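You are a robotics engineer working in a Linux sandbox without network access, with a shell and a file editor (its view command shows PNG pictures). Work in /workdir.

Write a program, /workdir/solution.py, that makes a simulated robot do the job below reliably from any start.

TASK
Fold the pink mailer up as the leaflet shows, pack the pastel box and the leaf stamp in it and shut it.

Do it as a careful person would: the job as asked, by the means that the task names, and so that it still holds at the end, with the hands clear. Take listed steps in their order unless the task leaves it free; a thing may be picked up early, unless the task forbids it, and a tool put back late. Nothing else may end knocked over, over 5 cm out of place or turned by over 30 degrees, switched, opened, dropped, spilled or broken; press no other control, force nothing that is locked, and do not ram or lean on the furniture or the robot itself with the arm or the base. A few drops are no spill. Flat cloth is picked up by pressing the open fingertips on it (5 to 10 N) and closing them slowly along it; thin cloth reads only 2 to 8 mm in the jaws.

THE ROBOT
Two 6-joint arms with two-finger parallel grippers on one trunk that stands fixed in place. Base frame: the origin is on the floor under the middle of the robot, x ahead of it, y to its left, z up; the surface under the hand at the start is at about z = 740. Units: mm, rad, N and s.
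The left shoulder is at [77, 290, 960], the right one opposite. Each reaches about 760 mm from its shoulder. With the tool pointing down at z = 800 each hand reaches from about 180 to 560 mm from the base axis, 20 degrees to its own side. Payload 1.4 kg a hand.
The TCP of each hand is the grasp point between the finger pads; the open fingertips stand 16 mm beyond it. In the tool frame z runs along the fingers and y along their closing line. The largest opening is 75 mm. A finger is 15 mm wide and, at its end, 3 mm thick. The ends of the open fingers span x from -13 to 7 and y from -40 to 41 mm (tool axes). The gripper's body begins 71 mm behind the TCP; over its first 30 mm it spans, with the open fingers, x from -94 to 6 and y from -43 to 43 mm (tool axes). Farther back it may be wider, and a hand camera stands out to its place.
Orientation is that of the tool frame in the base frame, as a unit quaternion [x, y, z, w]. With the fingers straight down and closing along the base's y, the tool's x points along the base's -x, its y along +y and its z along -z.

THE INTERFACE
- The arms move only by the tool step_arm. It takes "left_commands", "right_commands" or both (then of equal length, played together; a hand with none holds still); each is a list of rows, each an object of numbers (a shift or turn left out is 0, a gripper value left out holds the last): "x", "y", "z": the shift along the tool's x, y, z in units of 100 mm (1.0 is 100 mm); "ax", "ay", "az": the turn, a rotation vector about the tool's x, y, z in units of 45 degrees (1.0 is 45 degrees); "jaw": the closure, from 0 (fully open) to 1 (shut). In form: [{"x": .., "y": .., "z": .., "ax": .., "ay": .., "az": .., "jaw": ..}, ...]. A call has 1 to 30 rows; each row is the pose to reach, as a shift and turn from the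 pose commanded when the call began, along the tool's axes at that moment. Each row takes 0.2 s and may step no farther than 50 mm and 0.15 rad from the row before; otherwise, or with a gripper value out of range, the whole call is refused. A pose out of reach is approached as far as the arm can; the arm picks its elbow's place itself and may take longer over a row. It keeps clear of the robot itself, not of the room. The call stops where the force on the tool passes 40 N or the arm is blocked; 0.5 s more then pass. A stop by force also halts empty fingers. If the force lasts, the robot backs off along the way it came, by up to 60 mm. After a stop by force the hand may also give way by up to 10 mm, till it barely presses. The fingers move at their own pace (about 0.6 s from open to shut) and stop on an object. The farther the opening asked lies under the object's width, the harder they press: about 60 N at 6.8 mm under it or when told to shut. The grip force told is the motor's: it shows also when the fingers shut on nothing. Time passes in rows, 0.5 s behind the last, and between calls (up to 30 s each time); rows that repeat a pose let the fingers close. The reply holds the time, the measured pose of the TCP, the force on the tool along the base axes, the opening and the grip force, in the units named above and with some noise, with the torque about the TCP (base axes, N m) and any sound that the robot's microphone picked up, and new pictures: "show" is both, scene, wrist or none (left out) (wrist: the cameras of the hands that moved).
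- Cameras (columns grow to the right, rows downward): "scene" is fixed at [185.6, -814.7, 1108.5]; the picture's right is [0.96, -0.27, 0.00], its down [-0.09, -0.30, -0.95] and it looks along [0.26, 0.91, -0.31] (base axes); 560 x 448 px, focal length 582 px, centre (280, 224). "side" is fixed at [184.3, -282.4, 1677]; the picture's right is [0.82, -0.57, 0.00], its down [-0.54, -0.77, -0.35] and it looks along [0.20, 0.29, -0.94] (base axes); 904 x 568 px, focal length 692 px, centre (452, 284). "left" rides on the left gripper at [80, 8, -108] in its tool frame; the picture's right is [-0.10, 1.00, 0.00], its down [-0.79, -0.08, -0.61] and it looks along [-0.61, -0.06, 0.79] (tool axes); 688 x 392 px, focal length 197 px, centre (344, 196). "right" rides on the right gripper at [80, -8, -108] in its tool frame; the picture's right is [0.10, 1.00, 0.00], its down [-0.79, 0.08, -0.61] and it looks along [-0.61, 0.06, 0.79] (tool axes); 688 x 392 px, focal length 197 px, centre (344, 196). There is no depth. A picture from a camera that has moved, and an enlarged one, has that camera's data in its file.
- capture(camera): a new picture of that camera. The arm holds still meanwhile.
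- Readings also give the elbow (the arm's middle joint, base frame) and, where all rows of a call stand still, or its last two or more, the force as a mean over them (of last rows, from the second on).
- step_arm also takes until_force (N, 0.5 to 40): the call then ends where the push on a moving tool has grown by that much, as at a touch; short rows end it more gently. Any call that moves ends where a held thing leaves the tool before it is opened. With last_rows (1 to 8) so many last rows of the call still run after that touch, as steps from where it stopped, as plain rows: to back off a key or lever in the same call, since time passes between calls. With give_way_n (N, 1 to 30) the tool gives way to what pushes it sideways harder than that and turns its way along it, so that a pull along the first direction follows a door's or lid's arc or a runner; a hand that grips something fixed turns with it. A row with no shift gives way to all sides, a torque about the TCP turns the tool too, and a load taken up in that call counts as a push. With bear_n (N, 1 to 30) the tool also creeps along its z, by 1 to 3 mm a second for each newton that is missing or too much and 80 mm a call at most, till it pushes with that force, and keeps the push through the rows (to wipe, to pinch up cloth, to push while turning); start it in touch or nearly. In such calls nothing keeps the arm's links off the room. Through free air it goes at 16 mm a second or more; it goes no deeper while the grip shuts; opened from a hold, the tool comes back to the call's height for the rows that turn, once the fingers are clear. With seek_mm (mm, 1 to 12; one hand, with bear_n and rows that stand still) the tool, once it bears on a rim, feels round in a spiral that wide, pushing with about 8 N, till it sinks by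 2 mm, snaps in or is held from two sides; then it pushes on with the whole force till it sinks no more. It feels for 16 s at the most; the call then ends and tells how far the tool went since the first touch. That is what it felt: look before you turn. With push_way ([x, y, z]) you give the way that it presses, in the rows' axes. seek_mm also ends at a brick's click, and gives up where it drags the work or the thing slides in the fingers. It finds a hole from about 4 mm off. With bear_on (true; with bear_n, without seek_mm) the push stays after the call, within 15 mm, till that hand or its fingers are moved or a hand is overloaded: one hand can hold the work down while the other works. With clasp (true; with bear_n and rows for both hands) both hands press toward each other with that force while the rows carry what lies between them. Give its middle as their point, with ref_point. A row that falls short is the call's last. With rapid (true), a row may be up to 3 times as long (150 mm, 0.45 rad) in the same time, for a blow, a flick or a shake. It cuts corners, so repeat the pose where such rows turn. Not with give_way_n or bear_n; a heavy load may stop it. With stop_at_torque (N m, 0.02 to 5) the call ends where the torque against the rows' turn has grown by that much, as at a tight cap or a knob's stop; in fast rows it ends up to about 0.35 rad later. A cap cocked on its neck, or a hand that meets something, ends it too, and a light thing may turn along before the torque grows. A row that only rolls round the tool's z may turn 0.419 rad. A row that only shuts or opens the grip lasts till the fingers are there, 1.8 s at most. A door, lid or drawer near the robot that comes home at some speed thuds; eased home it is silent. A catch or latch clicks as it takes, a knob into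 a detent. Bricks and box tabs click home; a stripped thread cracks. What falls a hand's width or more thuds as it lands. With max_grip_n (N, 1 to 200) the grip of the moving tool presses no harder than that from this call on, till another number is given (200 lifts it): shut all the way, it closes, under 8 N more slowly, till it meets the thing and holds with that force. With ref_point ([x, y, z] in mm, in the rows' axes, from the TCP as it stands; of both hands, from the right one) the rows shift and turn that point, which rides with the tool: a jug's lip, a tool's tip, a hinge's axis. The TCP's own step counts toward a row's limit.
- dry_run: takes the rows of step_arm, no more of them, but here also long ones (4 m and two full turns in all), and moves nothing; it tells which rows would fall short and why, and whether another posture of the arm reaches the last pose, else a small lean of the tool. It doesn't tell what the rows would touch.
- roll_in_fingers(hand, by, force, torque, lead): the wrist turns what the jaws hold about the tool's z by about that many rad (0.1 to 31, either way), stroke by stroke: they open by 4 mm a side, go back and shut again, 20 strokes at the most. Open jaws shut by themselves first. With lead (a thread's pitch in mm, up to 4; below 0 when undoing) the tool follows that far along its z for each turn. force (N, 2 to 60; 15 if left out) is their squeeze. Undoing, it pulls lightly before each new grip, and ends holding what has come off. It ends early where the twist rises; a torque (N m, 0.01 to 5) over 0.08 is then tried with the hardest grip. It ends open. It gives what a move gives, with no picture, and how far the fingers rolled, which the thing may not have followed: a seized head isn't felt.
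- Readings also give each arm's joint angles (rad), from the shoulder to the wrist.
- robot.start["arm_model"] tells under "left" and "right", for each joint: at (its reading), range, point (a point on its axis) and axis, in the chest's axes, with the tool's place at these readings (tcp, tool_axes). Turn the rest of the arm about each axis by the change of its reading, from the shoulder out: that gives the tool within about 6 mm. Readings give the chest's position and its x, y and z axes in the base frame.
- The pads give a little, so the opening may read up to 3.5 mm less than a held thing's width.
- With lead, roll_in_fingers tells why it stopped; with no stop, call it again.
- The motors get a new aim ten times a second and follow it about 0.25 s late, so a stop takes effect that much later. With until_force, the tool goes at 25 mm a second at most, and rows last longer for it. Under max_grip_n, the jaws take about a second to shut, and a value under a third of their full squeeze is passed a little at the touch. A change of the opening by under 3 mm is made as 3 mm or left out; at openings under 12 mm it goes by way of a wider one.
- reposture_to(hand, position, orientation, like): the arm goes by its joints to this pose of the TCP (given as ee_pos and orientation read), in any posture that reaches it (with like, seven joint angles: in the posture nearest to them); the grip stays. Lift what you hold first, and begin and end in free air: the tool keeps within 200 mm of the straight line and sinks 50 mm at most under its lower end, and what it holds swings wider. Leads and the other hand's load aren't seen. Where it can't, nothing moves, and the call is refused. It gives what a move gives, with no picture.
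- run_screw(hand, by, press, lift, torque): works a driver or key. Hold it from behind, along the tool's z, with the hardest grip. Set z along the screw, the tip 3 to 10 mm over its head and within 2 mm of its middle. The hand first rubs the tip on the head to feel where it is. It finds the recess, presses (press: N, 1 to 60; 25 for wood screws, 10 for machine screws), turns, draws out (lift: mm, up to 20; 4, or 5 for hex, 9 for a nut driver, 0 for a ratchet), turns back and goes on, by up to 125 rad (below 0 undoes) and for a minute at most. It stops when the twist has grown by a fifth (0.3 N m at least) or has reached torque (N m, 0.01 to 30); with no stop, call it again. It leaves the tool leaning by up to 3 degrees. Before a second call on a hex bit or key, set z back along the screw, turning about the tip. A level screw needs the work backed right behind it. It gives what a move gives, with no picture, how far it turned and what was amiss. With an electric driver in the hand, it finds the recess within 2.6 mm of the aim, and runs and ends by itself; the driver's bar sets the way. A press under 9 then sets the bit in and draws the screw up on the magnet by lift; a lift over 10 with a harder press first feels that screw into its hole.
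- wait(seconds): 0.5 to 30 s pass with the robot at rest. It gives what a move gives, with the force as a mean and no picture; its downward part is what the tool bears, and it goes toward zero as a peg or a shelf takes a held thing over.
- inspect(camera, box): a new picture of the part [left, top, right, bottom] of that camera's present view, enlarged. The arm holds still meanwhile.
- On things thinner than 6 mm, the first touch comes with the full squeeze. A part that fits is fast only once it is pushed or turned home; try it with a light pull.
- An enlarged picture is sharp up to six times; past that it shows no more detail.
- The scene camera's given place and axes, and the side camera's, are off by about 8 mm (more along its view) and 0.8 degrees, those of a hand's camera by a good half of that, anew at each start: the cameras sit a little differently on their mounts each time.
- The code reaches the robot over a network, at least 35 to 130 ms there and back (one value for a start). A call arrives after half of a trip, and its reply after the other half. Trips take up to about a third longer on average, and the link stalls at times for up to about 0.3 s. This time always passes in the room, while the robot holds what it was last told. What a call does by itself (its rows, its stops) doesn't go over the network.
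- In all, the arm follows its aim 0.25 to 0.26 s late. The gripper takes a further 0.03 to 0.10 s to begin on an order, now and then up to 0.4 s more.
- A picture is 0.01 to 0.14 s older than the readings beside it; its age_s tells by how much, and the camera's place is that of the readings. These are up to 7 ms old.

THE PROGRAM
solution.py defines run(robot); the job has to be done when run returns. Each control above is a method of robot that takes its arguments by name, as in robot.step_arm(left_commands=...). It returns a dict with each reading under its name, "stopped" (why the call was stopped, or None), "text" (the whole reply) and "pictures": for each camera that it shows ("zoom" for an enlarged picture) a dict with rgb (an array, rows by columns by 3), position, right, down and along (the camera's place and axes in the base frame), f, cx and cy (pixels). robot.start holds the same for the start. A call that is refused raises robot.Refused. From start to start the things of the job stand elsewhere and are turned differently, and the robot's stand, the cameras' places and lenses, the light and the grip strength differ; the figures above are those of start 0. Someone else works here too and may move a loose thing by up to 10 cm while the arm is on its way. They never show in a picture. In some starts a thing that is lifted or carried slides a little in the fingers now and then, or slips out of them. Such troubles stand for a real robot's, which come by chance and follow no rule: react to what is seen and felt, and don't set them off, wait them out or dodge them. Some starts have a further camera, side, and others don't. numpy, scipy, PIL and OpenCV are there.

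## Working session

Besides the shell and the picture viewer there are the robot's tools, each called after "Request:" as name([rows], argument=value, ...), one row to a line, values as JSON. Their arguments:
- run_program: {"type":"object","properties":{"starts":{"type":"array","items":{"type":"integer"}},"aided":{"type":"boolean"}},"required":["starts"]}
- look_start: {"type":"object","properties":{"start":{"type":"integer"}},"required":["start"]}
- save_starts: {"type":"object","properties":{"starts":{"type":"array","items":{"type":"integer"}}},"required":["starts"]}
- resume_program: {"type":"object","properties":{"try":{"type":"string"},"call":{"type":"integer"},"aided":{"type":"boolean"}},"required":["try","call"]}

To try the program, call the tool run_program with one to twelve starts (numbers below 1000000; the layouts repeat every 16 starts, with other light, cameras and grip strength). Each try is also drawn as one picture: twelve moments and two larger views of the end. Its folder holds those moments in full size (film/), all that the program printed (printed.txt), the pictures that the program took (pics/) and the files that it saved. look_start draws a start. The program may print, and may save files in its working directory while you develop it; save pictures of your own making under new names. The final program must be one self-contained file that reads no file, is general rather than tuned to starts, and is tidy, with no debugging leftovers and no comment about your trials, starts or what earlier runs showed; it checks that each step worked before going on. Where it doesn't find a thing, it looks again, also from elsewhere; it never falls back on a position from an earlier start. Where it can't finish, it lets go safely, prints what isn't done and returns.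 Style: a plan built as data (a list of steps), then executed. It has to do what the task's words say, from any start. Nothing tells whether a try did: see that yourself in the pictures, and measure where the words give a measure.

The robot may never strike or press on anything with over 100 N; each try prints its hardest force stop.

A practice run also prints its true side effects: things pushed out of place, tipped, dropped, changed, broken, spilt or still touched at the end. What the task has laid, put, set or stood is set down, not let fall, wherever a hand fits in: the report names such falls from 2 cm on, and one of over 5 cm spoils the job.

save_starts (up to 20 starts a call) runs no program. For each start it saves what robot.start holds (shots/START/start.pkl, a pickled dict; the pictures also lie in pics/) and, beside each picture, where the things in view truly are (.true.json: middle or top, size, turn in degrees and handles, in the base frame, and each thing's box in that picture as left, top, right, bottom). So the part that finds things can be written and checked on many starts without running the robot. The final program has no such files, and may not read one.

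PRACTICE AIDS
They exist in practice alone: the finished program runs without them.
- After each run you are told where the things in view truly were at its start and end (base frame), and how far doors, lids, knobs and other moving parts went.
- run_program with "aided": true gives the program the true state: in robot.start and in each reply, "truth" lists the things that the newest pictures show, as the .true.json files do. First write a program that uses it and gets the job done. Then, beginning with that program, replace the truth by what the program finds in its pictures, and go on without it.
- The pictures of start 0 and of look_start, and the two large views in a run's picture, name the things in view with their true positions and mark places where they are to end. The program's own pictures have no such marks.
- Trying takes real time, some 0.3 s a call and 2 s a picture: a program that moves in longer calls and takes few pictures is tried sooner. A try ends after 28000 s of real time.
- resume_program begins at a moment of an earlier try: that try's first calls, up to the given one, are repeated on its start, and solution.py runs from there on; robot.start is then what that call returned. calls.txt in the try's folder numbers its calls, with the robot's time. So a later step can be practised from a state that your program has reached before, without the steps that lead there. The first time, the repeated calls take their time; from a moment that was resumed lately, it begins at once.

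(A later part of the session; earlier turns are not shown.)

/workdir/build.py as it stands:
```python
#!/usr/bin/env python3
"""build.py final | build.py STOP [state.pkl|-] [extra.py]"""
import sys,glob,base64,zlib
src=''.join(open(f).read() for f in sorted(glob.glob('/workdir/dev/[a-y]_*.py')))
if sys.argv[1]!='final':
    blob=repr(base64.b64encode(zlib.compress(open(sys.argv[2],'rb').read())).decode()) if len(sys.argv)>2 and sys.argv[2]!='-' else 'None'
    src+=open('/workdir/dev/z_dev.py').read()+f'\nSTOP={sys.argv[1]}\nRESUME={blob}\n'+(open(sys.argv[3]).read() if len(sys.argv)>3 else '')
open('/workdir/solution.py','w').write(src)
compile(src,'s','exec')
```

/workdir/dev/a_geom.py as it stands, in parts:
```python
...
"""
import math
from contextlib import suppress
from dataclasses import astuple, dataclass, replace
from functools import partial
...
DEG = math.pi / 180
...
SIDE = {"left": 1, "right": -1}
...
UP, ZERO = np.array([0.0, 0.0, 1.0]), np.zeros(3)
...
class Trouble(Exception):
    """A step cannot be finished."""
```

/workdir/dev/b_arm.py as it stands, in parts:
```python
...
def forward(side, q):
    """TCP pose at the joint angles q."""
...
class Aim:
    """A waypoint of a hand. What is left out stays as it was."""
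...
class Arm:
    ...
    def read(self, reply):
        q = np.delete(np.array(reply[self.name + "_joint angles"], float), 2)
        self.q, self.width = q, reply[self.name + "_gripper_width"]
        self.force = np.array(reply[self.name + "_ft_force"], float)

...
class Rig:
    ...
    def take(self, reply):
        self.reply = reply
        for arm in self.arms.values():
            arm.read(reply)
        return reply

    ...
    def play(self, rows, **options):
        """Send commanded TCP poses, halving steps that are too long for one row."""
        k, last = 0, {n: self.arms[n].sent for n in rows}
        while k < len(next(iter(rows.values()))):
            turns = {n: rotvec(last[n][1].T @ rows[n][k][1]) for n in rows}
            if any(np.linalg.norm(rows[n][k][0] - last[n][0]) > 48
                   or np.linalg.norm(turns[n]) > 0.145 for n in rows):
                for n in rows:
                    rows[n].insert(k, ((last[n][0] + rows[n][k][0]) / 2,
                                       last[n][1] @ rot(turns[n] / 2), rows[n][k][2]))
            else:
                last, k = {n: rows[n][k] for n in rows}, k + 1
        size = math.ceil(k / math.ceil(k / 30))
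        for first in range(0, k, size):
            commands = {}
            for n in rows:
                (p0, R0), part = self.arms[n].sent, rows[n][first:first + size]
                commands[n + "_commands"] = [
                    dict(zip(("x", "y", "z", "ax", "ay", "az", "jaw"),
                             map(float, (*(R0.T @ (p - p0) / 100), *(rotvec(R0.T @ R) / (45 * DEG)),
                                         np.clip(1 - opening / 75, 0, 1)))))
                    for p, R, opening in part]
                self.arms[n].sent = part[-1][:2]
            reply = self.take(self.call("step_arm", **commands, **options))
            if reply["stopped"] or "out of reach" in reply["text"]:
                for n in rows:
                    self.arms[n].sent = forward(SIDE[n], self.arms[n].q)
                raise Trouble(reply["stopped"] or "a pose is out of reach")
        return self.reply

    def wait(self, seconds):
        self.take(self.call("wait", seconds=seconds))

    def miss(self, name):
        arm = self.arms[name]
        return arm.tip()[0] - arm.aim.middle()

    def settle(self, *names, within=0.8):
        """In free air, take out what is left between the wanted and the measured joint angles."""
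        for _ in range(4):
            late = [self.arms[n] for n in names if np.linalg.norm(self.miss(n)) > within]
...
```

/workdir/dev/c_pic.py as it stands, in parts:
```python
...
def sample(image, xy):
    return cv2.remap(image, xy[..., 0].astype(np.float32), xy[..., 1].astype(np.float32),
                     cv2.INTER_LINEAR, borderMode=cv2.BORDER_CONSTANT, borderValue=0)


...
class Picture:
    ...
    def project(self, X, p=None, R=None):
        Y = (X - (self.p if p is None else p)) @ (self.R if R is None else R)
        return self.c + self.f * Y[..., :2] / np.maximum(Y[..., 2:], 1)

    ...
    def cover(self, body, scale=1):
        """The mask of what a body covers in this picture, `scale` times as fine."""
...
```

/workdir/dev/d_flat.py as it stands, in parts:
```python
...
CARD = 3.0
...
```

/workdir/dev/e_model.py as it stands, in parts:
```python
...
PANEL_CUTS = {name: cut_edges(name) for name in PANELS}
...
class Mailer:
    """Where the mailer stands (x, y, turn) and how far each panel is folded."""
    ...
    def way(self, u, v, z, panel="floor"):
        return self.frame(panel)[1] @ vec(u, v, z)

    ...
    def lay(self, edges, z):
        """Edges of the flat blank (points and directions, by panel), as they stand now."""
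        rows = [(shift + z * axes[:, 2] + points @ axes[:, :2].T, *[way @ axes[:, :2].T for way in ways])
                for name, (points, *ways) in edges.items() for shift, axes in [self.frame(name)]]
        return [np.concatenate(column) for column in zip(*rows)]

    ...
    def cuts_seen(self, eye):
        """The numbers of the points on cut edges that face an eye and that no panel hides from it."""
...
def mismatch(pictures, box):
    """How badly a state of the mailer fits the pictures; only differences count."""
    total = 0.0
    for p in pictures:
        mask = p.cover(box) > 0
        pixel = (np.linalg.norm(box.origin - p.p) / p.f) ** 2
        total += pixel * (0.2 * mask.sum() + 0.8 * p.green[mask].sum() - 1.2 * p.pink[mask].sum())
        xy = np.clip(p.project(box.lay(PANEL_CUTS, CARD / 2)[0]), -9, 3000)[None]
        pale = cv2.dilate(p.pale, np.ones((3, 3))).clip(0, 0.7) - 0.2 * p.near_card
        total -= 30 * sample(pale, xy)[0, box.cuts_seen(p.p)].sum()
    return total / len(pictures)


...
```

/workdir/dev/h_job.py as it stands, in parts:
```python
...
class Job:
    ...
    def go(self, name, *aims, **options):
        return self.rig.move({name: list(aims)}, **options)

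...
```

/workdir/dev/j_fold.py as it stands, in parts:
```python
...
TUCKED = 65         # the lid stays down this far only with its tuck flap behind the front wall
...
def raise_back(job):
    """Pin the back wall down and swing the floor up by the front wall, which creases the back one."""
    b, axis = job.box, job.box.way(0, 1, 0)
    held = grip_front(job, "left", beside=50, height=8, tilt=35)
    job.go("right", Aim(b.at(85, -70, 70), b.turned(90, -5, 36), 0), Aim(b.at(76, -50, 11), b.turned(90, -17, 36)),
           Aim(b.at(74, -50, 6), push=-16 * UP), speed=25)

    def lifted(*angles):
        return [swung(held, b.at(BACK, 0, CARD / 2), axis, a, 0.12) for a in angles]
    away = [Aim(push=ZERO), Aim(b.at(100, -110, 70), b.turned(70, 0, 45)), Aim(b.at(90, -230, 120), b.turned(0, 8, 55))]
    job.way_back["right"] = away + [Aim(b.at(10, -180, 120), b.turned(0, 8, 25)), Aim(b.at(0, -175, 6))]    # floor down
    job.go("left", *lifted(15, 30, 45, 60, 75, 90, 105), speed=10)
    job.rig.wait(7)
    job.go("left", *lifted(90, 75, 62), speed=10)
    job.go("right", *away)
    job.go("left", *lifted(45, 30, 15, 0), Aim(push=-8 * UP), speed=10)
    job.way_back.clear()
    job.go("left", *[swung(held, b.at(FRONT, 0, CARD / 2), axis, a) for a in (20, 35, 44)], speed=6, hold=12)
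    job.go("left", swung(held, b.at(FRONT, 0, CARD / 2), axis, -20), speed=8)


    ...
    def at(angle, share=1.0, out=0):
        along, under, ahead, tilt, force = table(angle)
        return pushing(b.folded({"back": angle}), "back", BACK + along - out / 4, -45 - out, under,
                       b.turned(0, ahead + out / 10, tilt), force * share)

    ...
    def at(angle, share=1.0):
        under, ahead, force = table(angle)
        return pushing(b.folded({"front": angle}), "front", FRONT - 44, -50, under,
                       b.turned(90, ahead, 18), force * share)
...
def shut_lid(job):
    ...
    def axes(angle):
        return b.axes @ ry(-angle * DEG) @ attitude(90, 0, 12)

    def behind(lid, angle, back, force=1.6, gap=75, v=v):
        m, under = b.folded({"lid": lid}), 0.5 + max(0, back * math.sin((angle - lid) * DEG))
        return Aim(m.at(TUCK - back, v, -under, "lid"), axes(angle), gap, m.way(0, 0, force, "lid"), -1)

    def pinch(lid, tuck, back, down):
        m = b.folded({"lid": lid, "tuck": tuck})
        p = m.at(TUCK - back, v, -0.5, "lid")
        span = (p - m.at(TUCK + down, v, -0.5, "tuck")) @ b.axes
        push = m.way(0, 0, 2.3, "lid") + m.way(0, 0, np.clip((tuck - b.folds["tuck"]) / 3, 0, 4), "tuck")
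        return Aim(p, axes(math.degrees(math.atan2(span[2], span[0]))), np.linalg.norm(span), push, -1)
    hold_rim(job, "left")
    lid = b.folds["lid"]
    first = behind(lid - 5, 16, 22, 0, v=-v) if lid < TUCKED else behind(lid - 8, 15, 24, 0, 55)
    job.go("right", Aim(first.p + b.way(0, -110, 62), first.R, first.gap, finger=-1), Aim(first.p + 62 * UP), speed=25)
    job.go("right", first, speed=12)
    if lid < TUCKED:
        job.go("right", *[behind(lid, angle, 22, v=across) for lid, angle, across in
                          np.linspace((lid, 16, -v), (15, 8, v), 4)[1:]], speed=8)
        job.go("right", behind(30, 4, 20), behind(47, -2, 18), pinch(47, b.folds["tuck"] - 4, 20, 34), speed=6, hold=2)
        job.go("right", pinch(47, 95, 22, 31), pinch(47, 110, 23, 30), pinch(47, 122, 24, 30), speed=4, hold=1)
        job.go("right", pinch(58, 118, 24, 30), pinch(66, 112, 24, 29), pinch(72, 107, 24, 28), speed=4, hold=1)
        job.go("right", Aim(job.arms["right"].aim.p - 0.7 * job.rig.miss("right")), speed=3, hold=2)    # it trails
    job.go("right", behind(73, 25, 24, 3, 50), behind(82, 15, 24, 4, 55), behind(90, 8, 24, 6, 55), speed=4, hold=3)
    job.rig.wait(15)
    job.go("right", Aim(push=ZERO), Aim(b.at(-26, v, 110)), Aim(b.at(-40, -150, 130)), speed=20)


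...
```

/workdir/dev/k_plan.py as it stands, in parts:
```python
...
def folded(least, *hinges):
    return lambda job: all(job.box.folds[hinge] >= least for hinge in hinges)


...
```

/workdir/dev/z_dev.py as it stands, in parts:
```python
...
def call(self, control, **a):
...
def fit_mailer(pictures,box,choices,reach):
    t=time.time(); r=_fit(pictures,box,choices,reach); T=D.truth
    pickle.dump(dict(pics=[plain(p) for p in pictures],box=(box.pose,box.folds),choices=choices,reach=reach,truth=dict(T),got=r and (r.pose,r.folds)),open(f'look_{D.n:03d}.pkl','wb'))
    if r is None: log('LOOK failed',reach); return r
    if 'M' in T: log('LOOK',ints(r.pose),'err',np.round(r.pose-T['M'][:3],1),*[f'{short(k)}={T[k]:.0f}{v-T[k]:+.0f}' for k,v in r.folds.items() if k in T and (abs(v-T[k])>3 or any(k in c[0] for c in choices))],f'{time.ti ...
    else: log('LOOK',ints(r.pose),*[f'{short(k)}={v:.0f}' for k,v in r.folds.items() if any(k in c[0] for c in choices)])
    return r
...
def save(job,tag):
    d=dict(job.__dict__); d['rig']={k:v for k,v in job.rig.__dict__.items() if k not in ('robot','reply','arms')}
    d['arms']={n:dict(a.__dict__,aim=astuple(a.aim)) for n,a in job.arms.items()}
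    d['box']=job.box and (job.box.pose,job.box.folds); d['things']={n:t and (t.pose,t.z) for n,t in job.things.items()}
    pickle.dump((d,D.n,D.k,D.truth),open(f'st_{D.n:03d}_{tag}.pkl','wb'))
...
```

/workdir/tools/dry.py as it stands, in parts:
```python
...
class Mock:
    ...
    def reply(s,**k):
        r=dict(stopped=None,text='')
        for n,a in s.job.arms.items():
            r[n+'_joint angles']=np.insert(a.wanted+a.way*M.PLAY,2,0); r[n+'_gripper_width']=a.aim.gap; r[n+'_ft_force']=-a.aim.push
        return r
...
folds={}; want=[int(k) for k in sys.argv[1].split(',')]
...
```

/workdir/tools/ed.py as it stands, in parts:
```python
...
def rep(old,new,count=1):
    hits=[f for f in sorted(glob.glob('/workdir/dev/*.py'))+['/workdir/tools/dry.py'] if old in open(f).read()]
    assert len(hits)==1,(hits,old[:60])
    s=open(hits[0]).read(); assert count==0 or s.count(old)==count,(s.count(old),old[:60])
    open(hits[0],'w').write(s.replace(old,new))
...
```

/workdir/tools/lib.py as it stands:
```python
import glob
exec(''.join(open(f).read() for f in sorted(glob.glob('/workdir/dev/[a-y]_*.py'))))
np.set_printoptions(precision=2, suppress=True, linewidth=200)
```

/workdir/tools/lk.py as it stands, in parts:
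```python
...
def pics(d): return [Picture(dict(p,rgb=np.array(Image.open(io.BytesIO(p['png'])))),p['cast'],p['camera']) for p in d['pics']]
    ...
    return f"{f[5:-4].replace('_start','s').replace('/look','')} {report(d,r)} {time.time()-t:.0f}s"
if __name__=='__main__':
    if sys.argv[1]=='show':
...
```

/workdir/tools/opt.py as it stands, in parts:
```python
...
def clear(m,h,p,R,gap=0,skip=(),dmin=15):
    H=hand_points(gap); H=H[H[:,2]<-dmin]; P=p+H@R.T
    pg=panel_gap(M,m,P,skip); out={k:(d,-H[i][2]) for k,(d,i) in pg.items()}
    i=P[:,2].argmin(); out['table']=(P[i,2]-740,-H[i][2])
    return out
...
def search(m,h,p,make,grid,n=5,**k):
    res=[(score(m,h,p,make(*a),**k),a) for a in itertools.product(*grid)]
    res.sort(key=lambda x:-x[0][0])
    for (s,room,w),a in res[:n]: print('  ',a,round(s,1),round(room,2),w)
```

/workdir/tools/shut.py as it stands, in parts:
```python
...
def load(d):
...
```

View /workdir/v/a.png

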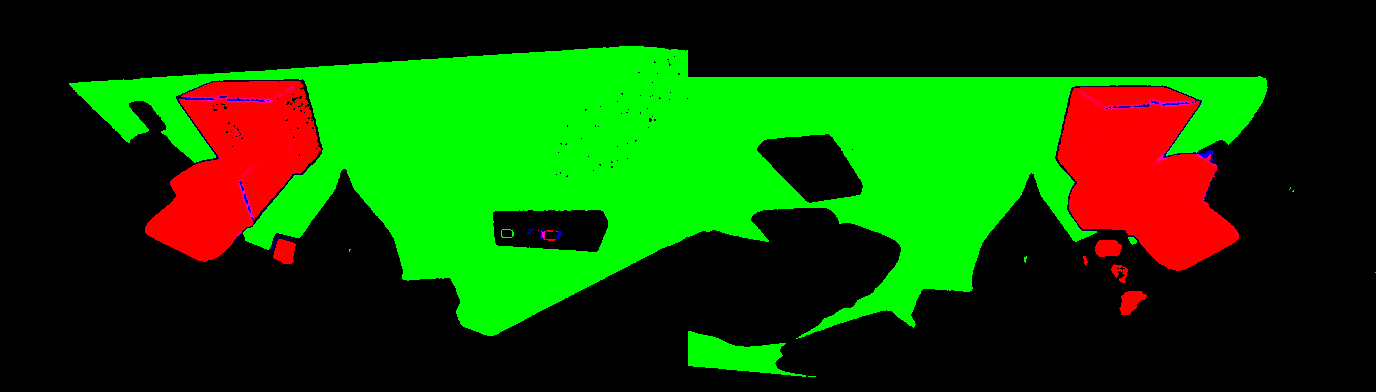

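```bash
cd /workdir; cat tools/ed.py; sed -n 1,22p dev/a_geom.py; cat > /tmp/e.py <<'E'
exec(open('/workdir/tools/ed.py').read())
rep('''            reply = self.take(self.call("step_arm", **commands, **options))
            if reply["stopped"] or "out of reach" in reply["text"]:
                for n in rows:
                    self.arms[n].sent = forward(SIDE[n], self.arms[n].q)
                raise Trouble(reply["stopped"] or "a pose is out of reach")
        return self.reply

    def wait(self, seconds):
        self.take(self.call("wait", seconds=seconds))
''','''            reply = self.take(self.call("step_arm", **commands, **options))
            if reply["stopped"] or "out of reach" in reply["text"]:
                for n in rows:
                    self.arms[n].sent = forward(SIDE[n], self.arms[n].q)
                slipped = re.search(r"row (\\d+).*left the tool", reply["stopped"] or "")
                if slipped and not any(self.arms[n].aim.shut for n in rows):    # card gave way in a loose pinch
                    return self.play({n: r[min(first + int(slipped[1]), k - 1):] for n, r in rows.items()}, **options)
                raise Trouble(reply["stopped"] or "a pose is out of reach")
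        return self.reply

    def wait(self, seconds):
        stopped = self.take(self.call("wait", seconds=seconds))["stopped"]
        if stopped:
            for n in filter(stopped.__contains__, SIDE):
                self.arms[n].sent = forward(SIDE[n], self.arms[n].q)
            raise Trouble(stopped)
''')
rep('import math\n','import math\nimport re\n')
rep('''    def behind(lid, angle, back, force=1.6, gap=75, v=v):
        m, under = b.folded({"lid": lid}), 0.5 + max(0, back * math.sin((angle - lid) * DEG))
        return''','''    def spring(lid):
        return np.clip((lid - b.folds["lid"]) / 10, -0.7, 2.3)

    def behind(lid, angle, back, force=None, gap=75, v=v):
        m, under = b.folded({"lid": lid}), 0.5 + max(0, back * math.sin((angle - lid) * DEG))
        force = min(spring(lid), 1.6) if force is None else force
        return''')
rep('push = m.way(0, 0, 2.3, "lid") + m.way','push = m.way(0, 0, spring(lid), "lid") + m.way')
rep('''    job.go("right", first, speed=12)
    if lid < TUCKED:''','''    job.way_back["right"] = [Aim(gap=75, push=ZERO), Aim(b.at(-26, v, 205), axes(8)), Aim(b.at(-40, -150, 205))]
    job.go("right", first, speed=12)
    if lid < TUCKED:''')
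rep('''    job.go("right", Aim(push=ZERO), Aim(b.at(-26, v, 110)), Aim(b.at(-40, -150, 130)), speed=20)
''','''    job.way_back.clear()
    job.go("right", Aim(push=ZERO), Aim(b.at(-26, v, 110)), Aim(b.at(-40, -150, 130)), speed=20)
''')
E
python3 /tmp/e.py; cat > ex/h1.py <<'E'
SNAP={'shut_lid':['left','scene']}
E
./build.py 16 runs/089_start165/st_507_k16.pkl ex/h1.py; ls runs/089_start165/st_*k16*; grep -n "REFUSED" runs/089_start165/log.txt | head
```

```text
import glob
def rep(old,new,count=1):
    hits=[f for f in sorted(glob.glob('/workdir/dev/*.py'))+['/workdir/tools/dry.py'] if old in open(f).read()]
    assert len(hits)==1,(hits,old[:60])
    s=open(hits[0]).read(); assert count==0 or s.count(old)==count,(s.count(old),old[:60])
    open(hits[0],'w').write(s.replace(old,new))
def cut(start,end,new):
    hits=[f for f in sorted(glob.glob('/workdir/dev/*.py')) if start in open(f).read()]
    assert len(hits)==1,(hits,start)
    s=open(hits[0]).read(); i=s.index(start); j=s.index(end,i+1) if end else len(s)
    open(hits[0],'w').write(s[:i]+new+s[j:])
"""Fold the pink mailer up, pack the pastel box and the leaf stamp in it, and shut it.

The hands' cameras are first calibrated on the known outline of the flat mailer. From then on a
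model of the mailer, fitted to new pictures after every step, tells where it stands and how far each
crease is folded. PLAN, at the end, lists the steps in the leaflet's order, each with its check.
"""
import math
from contextlib import suppress
from dataclasses import astuple, dataclass, replace
from functools import partial

import cv2
import numpy as np
from scipy.optimize import least_squares
from scipy.spatial.transform import Rotation

# ----------------------------------------------------------------------------------------------
# Geometry (mm; angles in degrees unless they are joint angles)
# ----------------------------------------------------------------------------------------------
DEG = math.pi / 180
TABLE = 740.0
DOWN = np.diag([-1.0, 1.0, -1.0])
runs/089_start165/st_507_k16.pkl
runs/089_start165/st_525_k16.pkl
runs/089_start165/st_543_k16.pkl
```

```bash
cd /workdir; cat > /tmp/e.py <<'E'
exec(open('/workdir/tools/ed.py').read())
rep('''            for n in filter(stopped.__contains__, SIDE):
                self.arms[n].sent = forward(SIDE[n], self.arms[n].q)
''','''            for name, arm in self.arms.items():
                if name + " hand" in stopped:
                    arm.sent = forward(arm.side, arm.q)
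''')
E
python3 /tmp/e.py; ./build.py 16 runs/089_start165/st_507_k16.pkl ex/h1.py; python3 -c "import ast;ast.parse(open('solution.py').read())"
```

```text
(no output)
```

Request:
resume_program(try="089_start165", call=507, aided=true)

```text
start 165: the program ran to its end; ended at 1402 s after 95 calls; force stops 0; side effects: none; picture: runs/090_start165/film.png
truly, at the start (base frame, mm): pink mailer middle [475.0, 0.0, 741.0], turned -54.0 degrees; pastel box middle [535.0, 397.0, 749.0], turned -69.0 degrees; pink mailer inside top [478.0, 2.0, 743.0], turned -54.0 degrees; leaf stamp middle [515.0, -195.0, 749.0], turned -39.0 degrees; yellow t-shirt middle [572.0, -473.0, 762.0], its own corners (two of the hem, then the upper outer ends) [[521.0, -480.0, 745.0], [540.0, -471.0, 742.0], [610.0, -530.0, 741.0], [488.0, -395.0, 741.0]], the middle of its top edge [620.0, -429.0, 742.0], 22% lying open
truly, at the end (base frame, mm): pink mailer middle [405.0, -5.0, 741.0], turned -90.0 degrees; pastel box middle [406.0, 4.0, 752.0], turned -90.0 degrees; pink mailer inside top [409.0, -5.0, 743.0], turned -90.0 degrees; leaf stamp middle [404.0, -16.0, 770.0], turned 89.0 degrees; pink mailer right wall top middle [405.0, -90.0, 802.0], turned to 92.8 degrees (shut 90.0, open 0.0); pink mailer left wall top middle [406.0, 80.0, 802.0], turned to 94.3 degrees (shut 90.0, open 0.0); pink mailer right outer wall middle [405.0, -94.0, 772.0], turned to 89.6 degrees (shut 90.0, open 0.0); pink mailer left outer wall middle [406.0, 83.0, 772.0], turned to 89.6 degrees (shut 90.0, open 0.0); pink mailer right front ear middle [375.0, -90.0, 771.0], turned to 89.4 degrees (shut 90.0, open 0.0); pink mailer left front ear middle [376.0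, 80.0, 771.0], turned to 89.4 degrees (shut 90.0, open 0.0); pink mailer right inner wall middle [405.0, -87.0, 773.0], turned to 86.6 degrees (shut 90.0, open 0.0); pink mailer left inner wall middle [406.0, 76.0, 772.0], turned to 85.0 degrees (shut 90.0, open 0.0); pink mailer right lid wing middle [406.0, -81.0, 778.0], turned to 94.4 degrees (shut 90.0, open 0.0); pink mailer left lid wing middle [407.0, 68.0, 778.0], turned to 99.2 degrees (shut 90.0, open 0.0); pink mailer left back ear middle [434.0, 80.0, 770.0], turned to 89.5 degrees (shut 90.0, open 0.0); pink mailer right back ear middle [433.0, -90.0, 770.0], turned to 89.5 degrees (shut 90.0, open 0.0)
truly, parts that move: pink mailer left inner wall turns from 90 (shut) to 0 (open) degrees: -0 at the start, -0.1 to 105.3 on the way, 85 at the end; pink mailer left wall top turns from 90 (shut) to 0 (open) degrees: -0 at the start, -0 to 99.2 on the way, 94.3 at the end; pink mailer left outer wall turns from 90 (shut) to 0 (open) degrees: -0 at the start, -0.2 to 90.4 on the way, 89.6 at the end; pink mailer left back ear turns from 90 (shut) to 0 (open) degrees: 0 at the start, -27.8 to 154.7 on the way, 89.5 at the end; pink mailer right front ear turns from 90 (shut) to 0 (open) degrees: -0 at the start, -32.4 to 154.8 on the way, 89.4 at the end; pink mailer left front ear turns from 90 (shut) to 0 (open) degrees: -0 at the start, -32.4 to 159 on the way, 89.4 at the end; pink mailer left lid wing turns from 90 (shut) to 0 (open) degrees: 0 at the start, 0 to 169.2 on the way, 99.2 at the end; pink mailer front wall turns from 90 (shut) to 0 (open) degrees: 0 at the start, 0 to 149.8 on the way, 89.3 at the end
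```

```bash
cd /workdir; cut -c1-150 runs/090_start165/log.txt | grep -v "hold_rim\|let_go"; ls runs/090_start165/*.jpg | head -20
```

```text
[507]1378s STEP 16 shut the lid
[510]   shut_lid 24  | R 100,-35,186 m -2,0,0 f 1,0,-1 w75.0
[514]   shut_lid 26 T=69 | R 100,-34,127 m -1,1,2 f 1,0,-2 w75.0
[518]   shut_lid 28 L=15 T=66 | R 30,28,134 m -4,-7,-4 f -2,0,1 w75.0
[522]   shut_lid 30 L=9 T=113 | R 31,32,137 m 34,-3,15 f -6,2,-8 w51.8
[526]   shut_lid 31 L=27 T=116 | R 16,30,132 m 9,-4,11 f 2,1,-3 w50.8
[530]   shut_lid 32 L=45 | R 1,30,120 m 15,-4,25 f 4,2,-8 w50.8
[534]   shut_lid 33 L=49 | R -3,30,115 m 23,-8,36 f 4,3,-11 w50.5
[538]   shut_lid 34 L=85 T=56 | R -18,33,69 m 6,-2,3 f -1,1,-8 w54.8
[543]   shut_lid 37 L=53 | R -39,-149,132 m 1,1,2 f 0,0,-2 w54.8
[552] LOOK 414,1,0 err [10.4  6.2  1. ] L=53+1 T=57-4 lt=94-18 li=85+9 rbe=90-4 ri=86+3 3s
[552]1465s STEP 16 shut the lid
[555]   shut_lid 24  | R -7,-36,174 m -1,-1,-2 f 0,0,1 w75.0
[559]   shut_lid 26 L=56 T=63 | R -7,-34,115 m -1,1,0 f 0,0,-1 w75.0
[563]   shut_lid 28 L=53 T=65 | R 36,34,139 m 4,-1,0 f -1,0,1 w75.0
[567]   shut_lid 30  | R -2,37,121 m 4,2,3 f 0,0,-1 w51.0
[571]   shut_lid 31 B=86 L=58 T=105 | R -2,34,123 m 1,-1,8 f 6,1,-2 w30.5
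[575]   shut_lid 32 B=88 L=82 T=96 | R -19,36,89 m 2,1,2 f 4,0,-2 w33.5
[579]   shut_lid 33  | R -19,35,89 m 3,0,4 f 4,1,-2 w33.2
[583]   shut_lid 34 B=91 L=92 T=88 | R -29,31,61 m -4,-4,-3 f 0,0,-7 w54.8
[588]   shut_lid 37 L404,-16,770,89,0 | R -40,-149,132 m 0,1,2 f 1,0,-3 w54.8
[597] LOOK 416,1,1 err [10.9  5.9  0.7] L=92-2 T=88-0 lt=94-18 li=85+9 rbe=90-4 ro=90-3 3s
[598]   is_shut 5  | L -26,152,71 m -1,2,1 f 0,-1,-1 | R -25,-150,70 m 0,0,0 f 0,0,0
[602] END ok 181s
[602] FINAL M405,-5,0,0 P406,4,752,90,0 L404,-16,770,89,0 li=85 lt=94 lo=90 lbe=90 rfe=89 lfe=89 lw=99 F=89 rt=93 ri=87 ro=90 B=91 L=92 T=88 rbe=90 rw
runs/090_start165/s511_shut_lid24l.jpg
runs/090_start165/s513_shut_lid24s.jpg
runs/090_start165/s515_shut_lid26l.jpg
runs/090_start165/s517_shut_lid26s.jpg
runs/090_start165/s519_shut_lid28l.jpg
runs/090_start165/s521_shut_lid28s.jpg
runs/090_start165/s523_shut_lid30l.jpg
runs/090_start165/s525_shut_lid30s.jpg
runs/090_start165/s527_shut_lid31l.jpg
runs/090_start165/s529_shut_lid31s.jpg
runs/090_start165/s531_shut_lid32l.jpg
runs/090_start165/s533_shut_lid32s.jpg
runs/090_start165/s535_shut_lid33l.jpg
runs/090_start165/s537_shut_lid33s.jpg
runs/090_start165/s539_shut_lid34l.jpg
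runs/090_start165/s541_shut_lid34s.jpg
runs/090_start165/s544_shut_lid37l.jpg
runs/090_start165/s546_shut_lid37s.jpg
runs/090_start165/s556_shut_lid24l.jpg
runs/090_start165/s558_shut_lid24s.jpg
```

```bash
cd /workdir; python3 - <<'E'
from PIL import Image
import glob
F=sorted(glob.glob('runs/090_start165/s*.jpg'))
sel=[f for f in F if int(f.split('/s')[-1][:3]) in (515,517,519,521,523,525,568,570,572,574,576,578)]
L=[f for f in sel if f.endswith('l.jpg')]; S=[f for f in sel if f.endswith('s.jpg')]
W=Image.new('RGB',(1560,1420))
for k,(l,s) in enumerate(zip(L,S)):
    x,y=k%3*520,k//3*710
    W.paste(Image.open(l).resize((520,296)),(x,y)); W.paste(Image.open(s).resize((520,414)),(x,y+296))
W.save('v/a.png'); print(L)
E
```

```text
['runs/090_start165/s515_shut_lid26l.jpg', 'runs/090_start165/s519_shut_lid28l.jpg', 'runs/090_start165/s523_shut_lid30l.jpg', 'runs/090_start165/s568_shut_lid30l.jpg', 'runs/090_start165/s572_shut_lid31l.jpg', 'runs/090_start165/s576_shut_lid32l.jpg']
```

View /workdir/v/a.png

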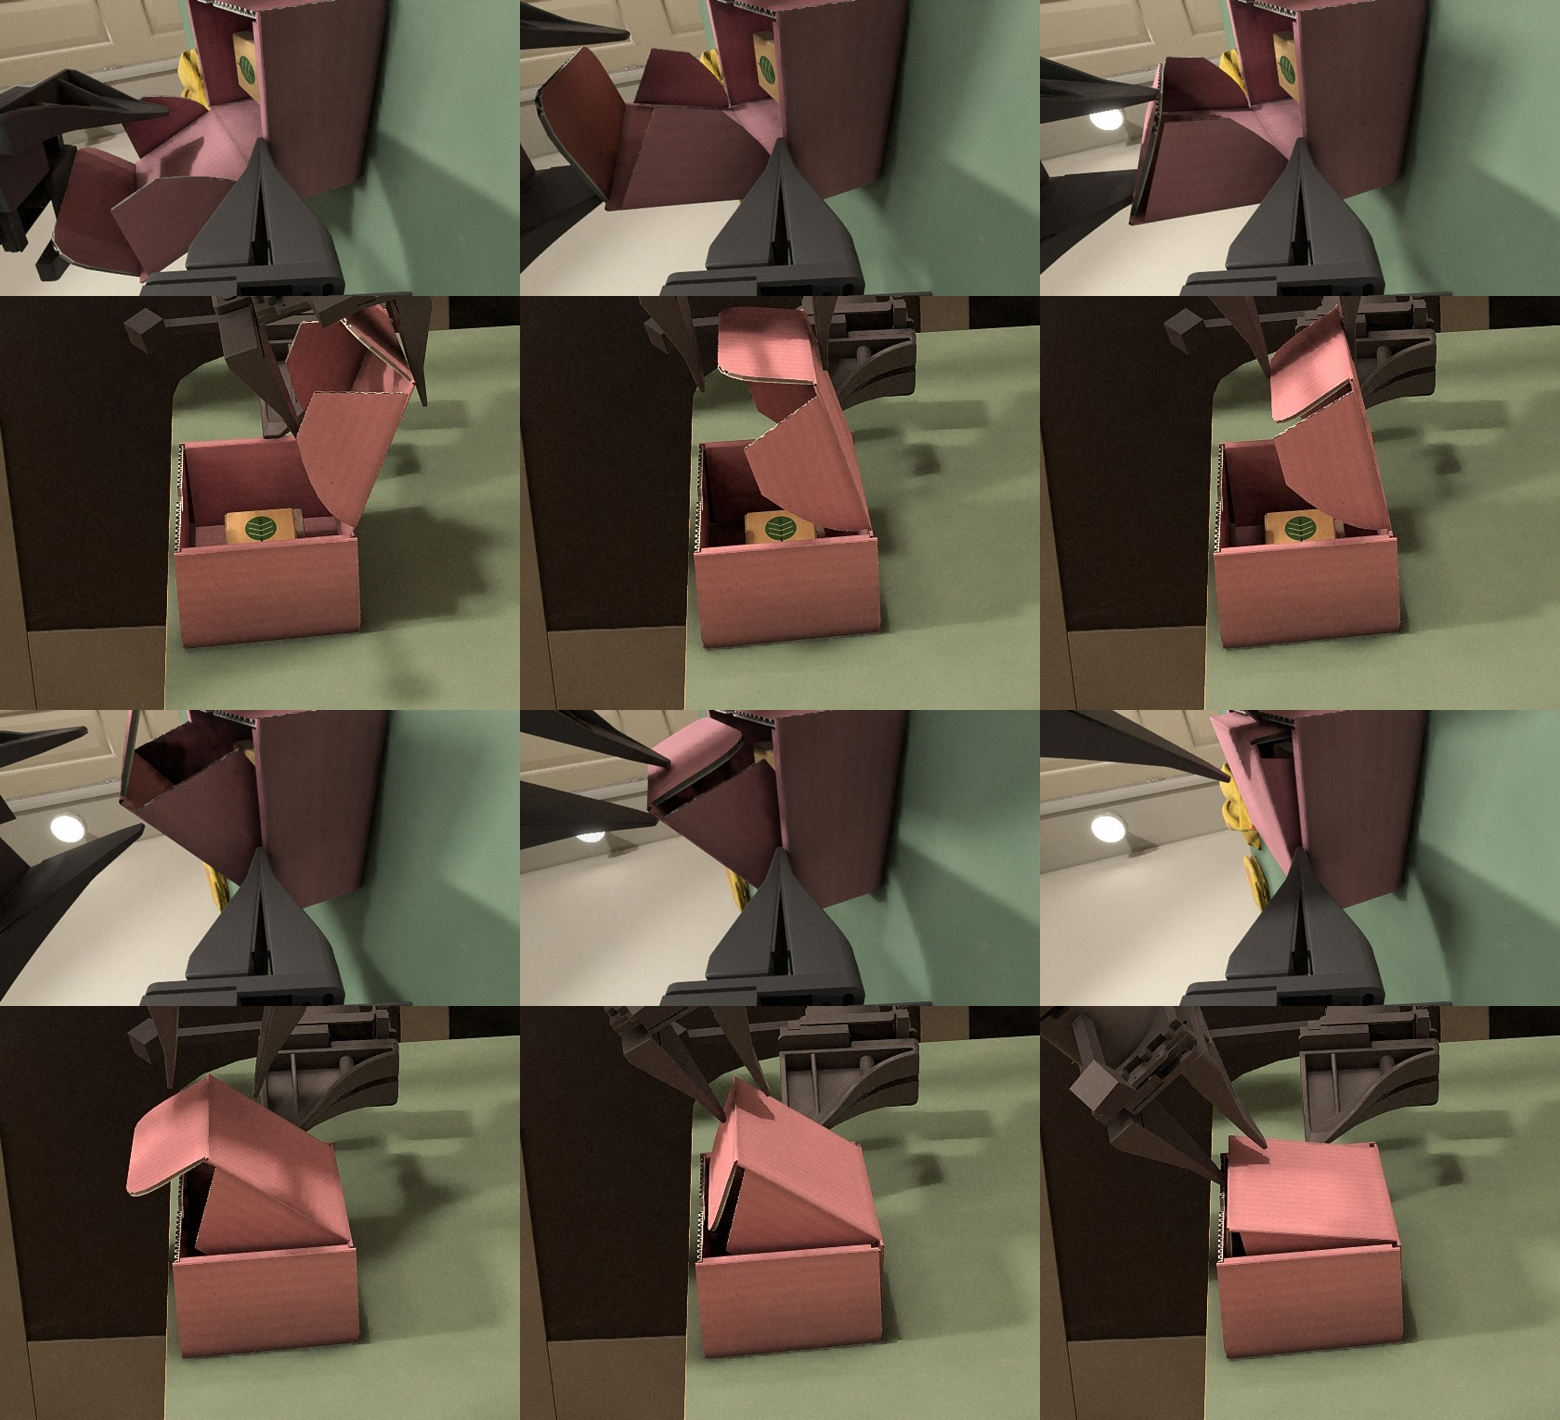

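```bash
cd /workdir; for d in runs/089_start{165,197,167,188}; do echo == $d; grep -A12 "STEP 13" $d/log.txt | grep "fold_tuck 1[5-9]\|fold_tuck 2\|LOOK" | cut -c1-130; grep -o "T=[0-9]*[+-][0-9]*" $d/log.txt | tr '\n' ' '; echo; done; sed -n 1,60p tools/dry.py
```

```text
== runs/089_start165
[419]   fold_tuck 16 M422,-2,1,0 B=84 L=-42 T=116 | R 124,-4,140 m 4,6,26 f 4,2,-3 w2.5
[421]   fold_tuck 18 B=90 L=-11 T=65 | R 59,-7,177 m 1,3,5 f 1,0,-1 w2.0
[423]   fold_tuck 19 L=-17 | R -40,-160,199 m 0,0,-1 f 0,0,0 w36.0
[429] LOOK 432,3,1 err [10.7  6.2  0.7] L=-18-1 T=65+8 lt=93-16 li=86+8 rbe=89-4 2s
T=65+8 T=65+7 T=67+5 T=67+5 T=57-4 T=56-4 T=56-4 
== runs/089_start197
[424]   fold_tuck 16 B=85 L=-52 T=125 | R 121,-9,127 m 1,1,14 f 7,4,-5 w2.1
[426]   fold_tuck 18 B=90 L=-15 T=70 | R 58,-10,176 m 0,0,4 f 2,1,-2 w2.1
[428]   fold_tuck 19 L=-22 | R -41,-159,197 m -1,1,-3 f 0,-1,0 w36.1
[434] LOOK 421,0,1 err [11.2  5.   0.9] L=-23+2 T=70+1 lw=96+3 lo=90-4 rbe=89-6 ro=90-4 2s
T=70+1 T=88-0 
== runs/089_start167
[403] LOOK 360,2,0 err [-10.3  11.6   1.2] F=90-0 lfe=89-5 lbe=89-5 lw=93-5 rfe=89-4 rw=91+4 2s
[408]   fold_tuck 16 B=86 L=-52 T=125 | R 124,-11,127 m 4,-1,13 f -1,0,-1 w2.4
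[410]   fold_tuck 18 B=91 L=-13 T=67 | R 57,-12,174 m 0,-2,2 f -1,0,1 w2.4
[412]   fold_tuck 19 L=-22 | R -40,-160,198 m 0,0,-2 f 0,-1,1 w36.2
[418] LOOK 364,1,0 err [-10.5  11.3   1.4] L=-22-2 T=67-0 lfe=89-5 lbe=90-5 lw=93-4 rfe=89-4 rw=91+3 3s
T=-2 T=67-0 T=72-3 T=88-0 
== runs/089_start188
[376]   fold_tuck 16 M366,-3,0,0 B=85 L=-64 T=132 | R 125,-9,116 m -1,1,6 f 3,2,-2 w2.3
[378]   fold_tuck 18 B=90 L=-23 T=76 | R 69,-11,176 m 2,-1,4 f 1,1,0 w2.3
[380]   fold_tuck 19 L=-28 | R -40,-160,198 m 0,0,-2 f 0,-1,2 w36.3
[386] LOOK 375,1,-1 err [9.  4.  0.3] L=-28+4 T=76-1 lfe=89-8 rfe=89-5 4s
T=-2 T=76-1 T=88-0 
"""dry.py steps(comma) : kinematic check of plan steps over mailer poses; prints the worst clearances per op line"""
import os,sys,glob,types,numpy as np
sys.path.append('/workdir/tools'); from shape import *
from scipy.spatial import cKDTree
src=''.join(open(f).read() for f in sorted(glob.glob('/workdir/dev/[a-y]_*.py')))
M=types.ModuleType('sol'); sys.modules['sol']=M; exec(src,M.__dict__)
class Mock:
    Refused=KeyError
    def reply(s,**k):
        r=dict(stopped=None,text='')
        for n,a in s.job.arms.items():
            r[n+'_joint angles']=np.insert(a.wanted+a.way*M.PLAY,2,0); r[n+'_gripper_width']=a.aim.gap; r[n+'_ft_force']=-a.aim.push
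        return r
    step_arm=reposture_to=wait=reply
def make(pose,folds):
    m=Mock(); job=M.Job.__new__(M.Job); m.job=job; g=job.rig=M.Rig.__new__(M.Rig); g.robot=m; g.clicks=0
    job.arms=g.arms={n:M.Arm(n) for n in M.SIDE}; job.box=M.Mailer(pose,folds); job.latched=set(); job.flattened=None; job.way_back={}; job.things={}
    for n,a in job.arms.items():
        a.errors[6]=float(os.environ.get('DX',0)); s=a.side; a.aim=M.Aim(M.vec(max(pose[0],340)-25,pose[1]+s*200,870),M.attitude(0,8,-s*25),0.,M.ZERO,0,False); a.wanted=a.joints_for(a.aim.p,a.aim.R); a.sent=a.lead()[:2]
    g.take(m.reply()); return job
REC={n:[] for n in M.SIDE}; cmd=M.Arm.command; mv=M.Rig.move; W={}; EASE=[]
FR=[]
def reading(a,q):
    p,R=M.forward(a.side,a.wanted); J=[]
    for e in np.eye(6):
        p2,R2=M.forward(a.side,a.wanted+1e-4*e); J.append(np.r_[(p2-p)/1000,M.rotvec(R2@R.T)]/1e-4)
    return np.linalg.solve(np.array(J),M.STIFFNESS*(q-a.wanted-a.way*M.PLAY))[:3]
DG=[]
def command(a,aim):
    q=a.joints_for(aim.middle(),aim.R); DG.append((M.deck_gaps(a.side,*M.forward(a.side,q+M.strain(a.side,q,aim.point(),aim.push)),aim.gap).min(),a.name[0]))
    r=cmd(a,aim); q=M.inverse(a.side,*r[:2]); FR.append((np.linalg.norm(reading(a,q)),a.name[0])); e=a.eased(aim); EASE.append((np.linalg.norm(M.rotvec(e.R@aim.R.T))/M.DEG,a.name[0]+str(a.margins(aim.middle(),aim.R).argmin()))); REC[a.name].append((e,a.wanted,a.wanted+M.strain(a.side,a.wanted,M.TCP_TO_TIP+M.vec(0,aim.finger*aim.gap/2,0),aim.push))); return r
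M.Arm.command=command
def geo(n,aim,q):
    H=hand_points(aim.gap); return H,aim.middle()+H@aim.R.T,*arm_balls(M,M.SIDE[n],q)
def move(g,paths,*a,**k):
    f=sys._getframe(1)
    if f.f_code.co_name=='go': f=f.f_back
    tag=f'{CUR[0]} {f.f_code.co_name}:{f.f_lineno-f.f_code.co_firstlineno}'; w=W.setdefault(tag,{})
    def low(key,v,info=''):
        if v<w.get(key,(1e9,))[0]: w[key]=(v,info,tuple(CUR[1]))
    for n in REC: REC[n].clear()
    EASE.clear()
    try: r=mv(g,paths,*a,**k)
    except M.Trouble as e: low('room',-1,'fail'); raise
    low('deck',*min(DG)); DG.clear()
    low('force',-max(FR)[0],max(FR)[1]); FR.clear()
    N=max(map(len,REC.values())); low('ease',-max(EASE)[0],max(EASE)[1]); EASE.clear()
    for i in sorted(set(range(0,N,2))|{N-1}):
        G={}
        for n in REC:
            aim,q,qs=REC[n][i] if REC[n] else (g.arms[n].aim,g.arms[n].wanted,0); G[n]=H,P,C,R=geo(n,aim,q)
            if REC[n]:
                low('beam',min(beam(P).min(),(beam(C)-R)[:3].min())); low('table',min(P[H[:,2]<-25,2].min()-740,(C[:,2]-R).min()-740))
                for key,x in (('room',q),('cmd',qs)):
                    mg=np.minimum(x-M.JOINT_LOW,M.JOINT_HIGH-x); mg[2]=min(mg[2],x[2]-.4); low(key,mg.min(),n[0]+str(mg.argmin()+1))
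                far=CUR[1][0]+CUR[2]; low('leaf',((far+(P[:,2]-740)*0.5-P[:,0])*0.9).min())
                if f.f_code.co_name in ('park','hold_floor','hold_strip','grip_front','hold_rim','carry','pack','packed','hover_over','bend_strip','flatten_strip','roll_wall','seat_wall','square_walls','set_front') or tag.endswith(('shut_lid:19',)):
                    b=CUR[3] if f.f_code.co_name=='park' else JOB[0].box; keep=('lid','tuck','left wing','right wing')+(('front','back') if f.f_code.co_name in ('hold_floor','roll_wall','seat_wall') else ()) if f.f_code.co_name!='park' else list(M.PANELS)
                    skip=[k for k in M.PANELS if k not in keep]
                    for p,(d,k) in panel_gap(M,b,P[H[:,2]<-10],skip).items(): low('card',d,n[0]+' '+p)
```

```bash
cd /workdir; cat > /tmp/e.py <<'E'
exec(open('/workdir/tools/ed.py').read())
rep('''        job.go("right", behind(30, 4, 20), behind(47, -2, 18), pinch(47, b.folds["tuck"] - 4, 20, 34), speed=6, hold=2)
''','''        job.go("right", behind(30, 0, 20), behind(47, -11, 18), behind(48, -11, 18, gap=56),
               pinch(47, b.folds["tuck"] - 4, 20, 34), speed=6, hold=2)
''')
E
python3 /tmp/e.py; python3 tools/dry.py 16 '[350,400,440]' 2>&1 | cut -c1-200 | tail -16
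cat > /tmp/m2.py <<'E'
import sys; W=float(sys.argv[1]); G=sys.argv[2:]; sys.argv=['x','none']
exec(open('/workdir/tools/lk.py').read().split("if __name__")[0])
def mismatch(pictures, box):
    total = 0.0
    for p in pictures:
        mask = p.cover(box) > 0
        pixel = (np.linalg.norm(box.origin - p.p) / p.f) ** 2
        k = W if p.camera == 'scene' else 0.2
        total += pixel * (k * mask.sum() + (1-k) * p.green[mask].sum() - (1+k) * p.pink[mask].sum())
        xy = np.clip(p.project(box.lay(PANEL_CUTS, CARD / 2)[0]), -9, 3000)[None]
        pale = cv2.dilate(p.pale, np.ones((3, 3))).clip(0, 0.7) - 0.2 * p.near_card
        total -= 30 * sample(pale, xy)[0, box.cuts_seen(p.p)].sum()
    return total / len(pictures)
def two(f):
    d=pickle.load(open(f,'rb')); T=d['truth']
    if not d['choices'] or 'M' not in T or not d['got']: return None
    r=fit_mailer(pics(d),Mailer(*d['box']),d['choices'],d['reach']); loose={n for o in d['choices'] for n in o[0]}
    return f,{n:(T[n],d['got'][1][n],r.folds[n] if r else 999) for n in loose if n in T}
from multiprocessing import Pool
F=sorted(f for g in G for f in glob.glob(g))
with Pool(2) as p: R=[r for r in p.map(two,F,1) if r]
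pickle.dump(R,open('/tmp/m2.pkl','wb'))
E
(time python3 /tmp/m2.py 0.0 'runs/089_start*/look_*.pkl') > /tmp/m2.out 2>&1; cat /tmp/m2.out; python3 - <<'E'
import pickle,numpy as np,collections
R=pickle.load(open('/tmp/m2.pkl','rb')); S=collections.defaultdict(list)
for f,d in R:
    for n,(t,a,b) in d.items():
        S[n.replace('left ','').replace('right ','')].append((a-t,b-t))
        if abs(abs(a-t)-abs(b-t))>7: print(f[5:],n,round(t),round(a),round(b))
for n,v in S.items(): print(n,len(v),np.sqrt((np.array(v)**2).mean(0)).round(1))
E
```

```text
16 hold_rim:4 force=-38 r(440,-15,-5)
16 shut_lid:30 force=-38 r(440,-15,-5); ease=-27 r12(440,15,5); room=-1.00 fail(440,15,-5)

real	3m9.594s
user	5m56.234s
sys	0m13.566s
089_start165/look_390.pkl left wing 94 45 94
089_start215/look_429.pkl tuck 71 81 89
front 147 [1.7 1.7]
back 89 [0.8 0.8]
lid 59 [1.8 1.8]
back ear 44 [2.4 2.3]
front ear 46 [4.2 4.2]
inner wall 22 [3.9 3.9]
wall top 22 [4.5 4.5]
outer wall 22 [1.8 1.8]
wing 23 [10.7  3.1]
tuck 25 [5.4 6.3]
```

```bash
cd /workdir; cat > /tmp/e.py <<'E'
exec(open('/workdir/tools/ed.py').read())
rep('''        total += pixel * (0.2 * mask.sum() + 0.8 * p.green[mask].sum() - 1.2 * p.pink[mask].sum())
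''','''        doubt = 0.2 * (p.camera in SIDE)        # against what is neither colour; an arm may hide the scene camera's view
        total += pixel * (doubt * (~p.ground[mask]).sum() + p.green[mask].sum() - p.pink[mask].sum())
''')
E
python3 /tmp/e.py; sed -n 60,100p tools/dry.py | cut -c1-260; grep -n -A16 "^def workplaces" dev/i_carry.py; for x in 400 415 428; do echo x $x; python3 tools/dry.py 16 "[$x]" 2>&1 | cut -c1-200 | grep shut_lid; done
```

```text
                    for p,(d,k) in panel_gap(M,b,P[H[:,2]<-10],skip).items(): low('card',d,n[0]+' '+p)
                    for p,(d,k) in panel_gap(M,b,C[:3],skip).items(): low('wristcard',d-50,n[0]+' '+p)
        (_,P,C,R),(_,P2,C2,R2)=G.values(); t,t2=cKDTree(P),cKDTree(P2)
        low('hands',min(t.query(P2)[0].min(),(t.query(C2)[0]-R2).min(),(t2.query(C)[0]-R).min(),(np.linalg.norm(C[:,None]-C2,axis=-1)-R[:,None]-R2).min()))
    return r
M.Rig.move=move
LIM=dict(room=0.0,cmd=-0.03,beam=12,table=8,hands=15,leaf=12,card=1,wristcard=5,ease=-5,force=-33,deck=-99)
if os.environ.get('ONLY'): LIM={k:-999 for k in LIM}|eval('dict('+os.environ['ONLY']+')')
M.Job.glance=lambda job,n,states: states[-1]
M.Job.check=lambda *a: None
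M.workplaces=lambda job: [job.box.pose+(10,0,0)]
Y0,T0=eval(sys.argv[3]) if len(sys.argv)>3 else (0,0)
folds={}; want=[int(k) for k in sys.argv[1].split(',')]
for k,step in enumerate(M.PLAN):
    if os.environ.get('FN') and k in want: folds=folds|eval(os.environ.get('FOLDS','{}'))
    after=folds|(step.expected or {})
    if k in want:
        xs=eval(sys.argv[2]) if len(sys.argv)>2 else (318,445) if k<3 else (338,362) if k<5 else (368,388) if k<11 else (346,368,385)
        for x in xs:
            for y,t in eval(os.environ.get('YT','((15,5),(-15,5),(15,-5),(-15,-5))')):
                y,t=y+Y0,t+T0; job=make((x,y,t),folds); JOB=[job]; CUR=(k,(x,y,t),275 if k<5 else 200,M.Mailer((x,y,t),after))
                job.latched={n for n in M.SIDE if folds.get(n+' outer wall',0)>78}
                try: eval(os.environ.get('FN','step.do'))(job); job.park()
                except M.Trouble as e: pass
    folds=after
for tag,w in W.items():
    bad=[f"{k}={v:.2f} {i}{p}" if k in('room','cmd') else f"{k}={v:.0f} {i}{p}" for k,(v,i,p) in w.items() if v<LIM[k]]
    if bad: print(tag,'; '.join(bad).replace(', ',','))
11:def workplaces(job):
12-    """Where the mailer should stand now and later: square before the robot, on the table, and clear
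13-    of what stands behind it. The less of it lies flat, the less room it needs."""
14-    x, y = (MAP_CORNER[k] + MAP_STEP * np.arange(MAP_SIZE[k]) for k in (0, 1))
15-    free = x[job.table[:, np.abs(y) < 90].mean(1) > 0.9]
16-    near, far = free.min(), free[np.argmax(np.r_[np.diff(free) > 3 * MAP_STEP, True])]
17-    places = [vec(max(min(best, far - behind), near + before), 0, 0)
18-              for best, before, behind in ((365, 126, 282), (343, 56, 282), (398, 60, 186), (358, 60, 186))]
19-    if places[0][0] < 346:
20-        places[0] = vec(far - 276, -60, -30)       # askew, so that a hand fits in between it and the deck
21-    folds = job.box.folds
22-    return places[3 if len(job.latched) == 2 else 2 if folds["back"] > 70 else 1 if folds["front"] > 45 else 0:]
23-
24-
25-def room_needed(job, spare=0):
26-    """The cells that the mailer and the hands that fold it will pass over."""
27-    if job.box.folds["back"] > 70:
x 400
x 415
16 shut_lid:30 force=-38 r(415,15,-5)
x 428
16 shut_lid:30 force=-38 r(428,15,5); ease=-29 r12(428,15,-5)
```

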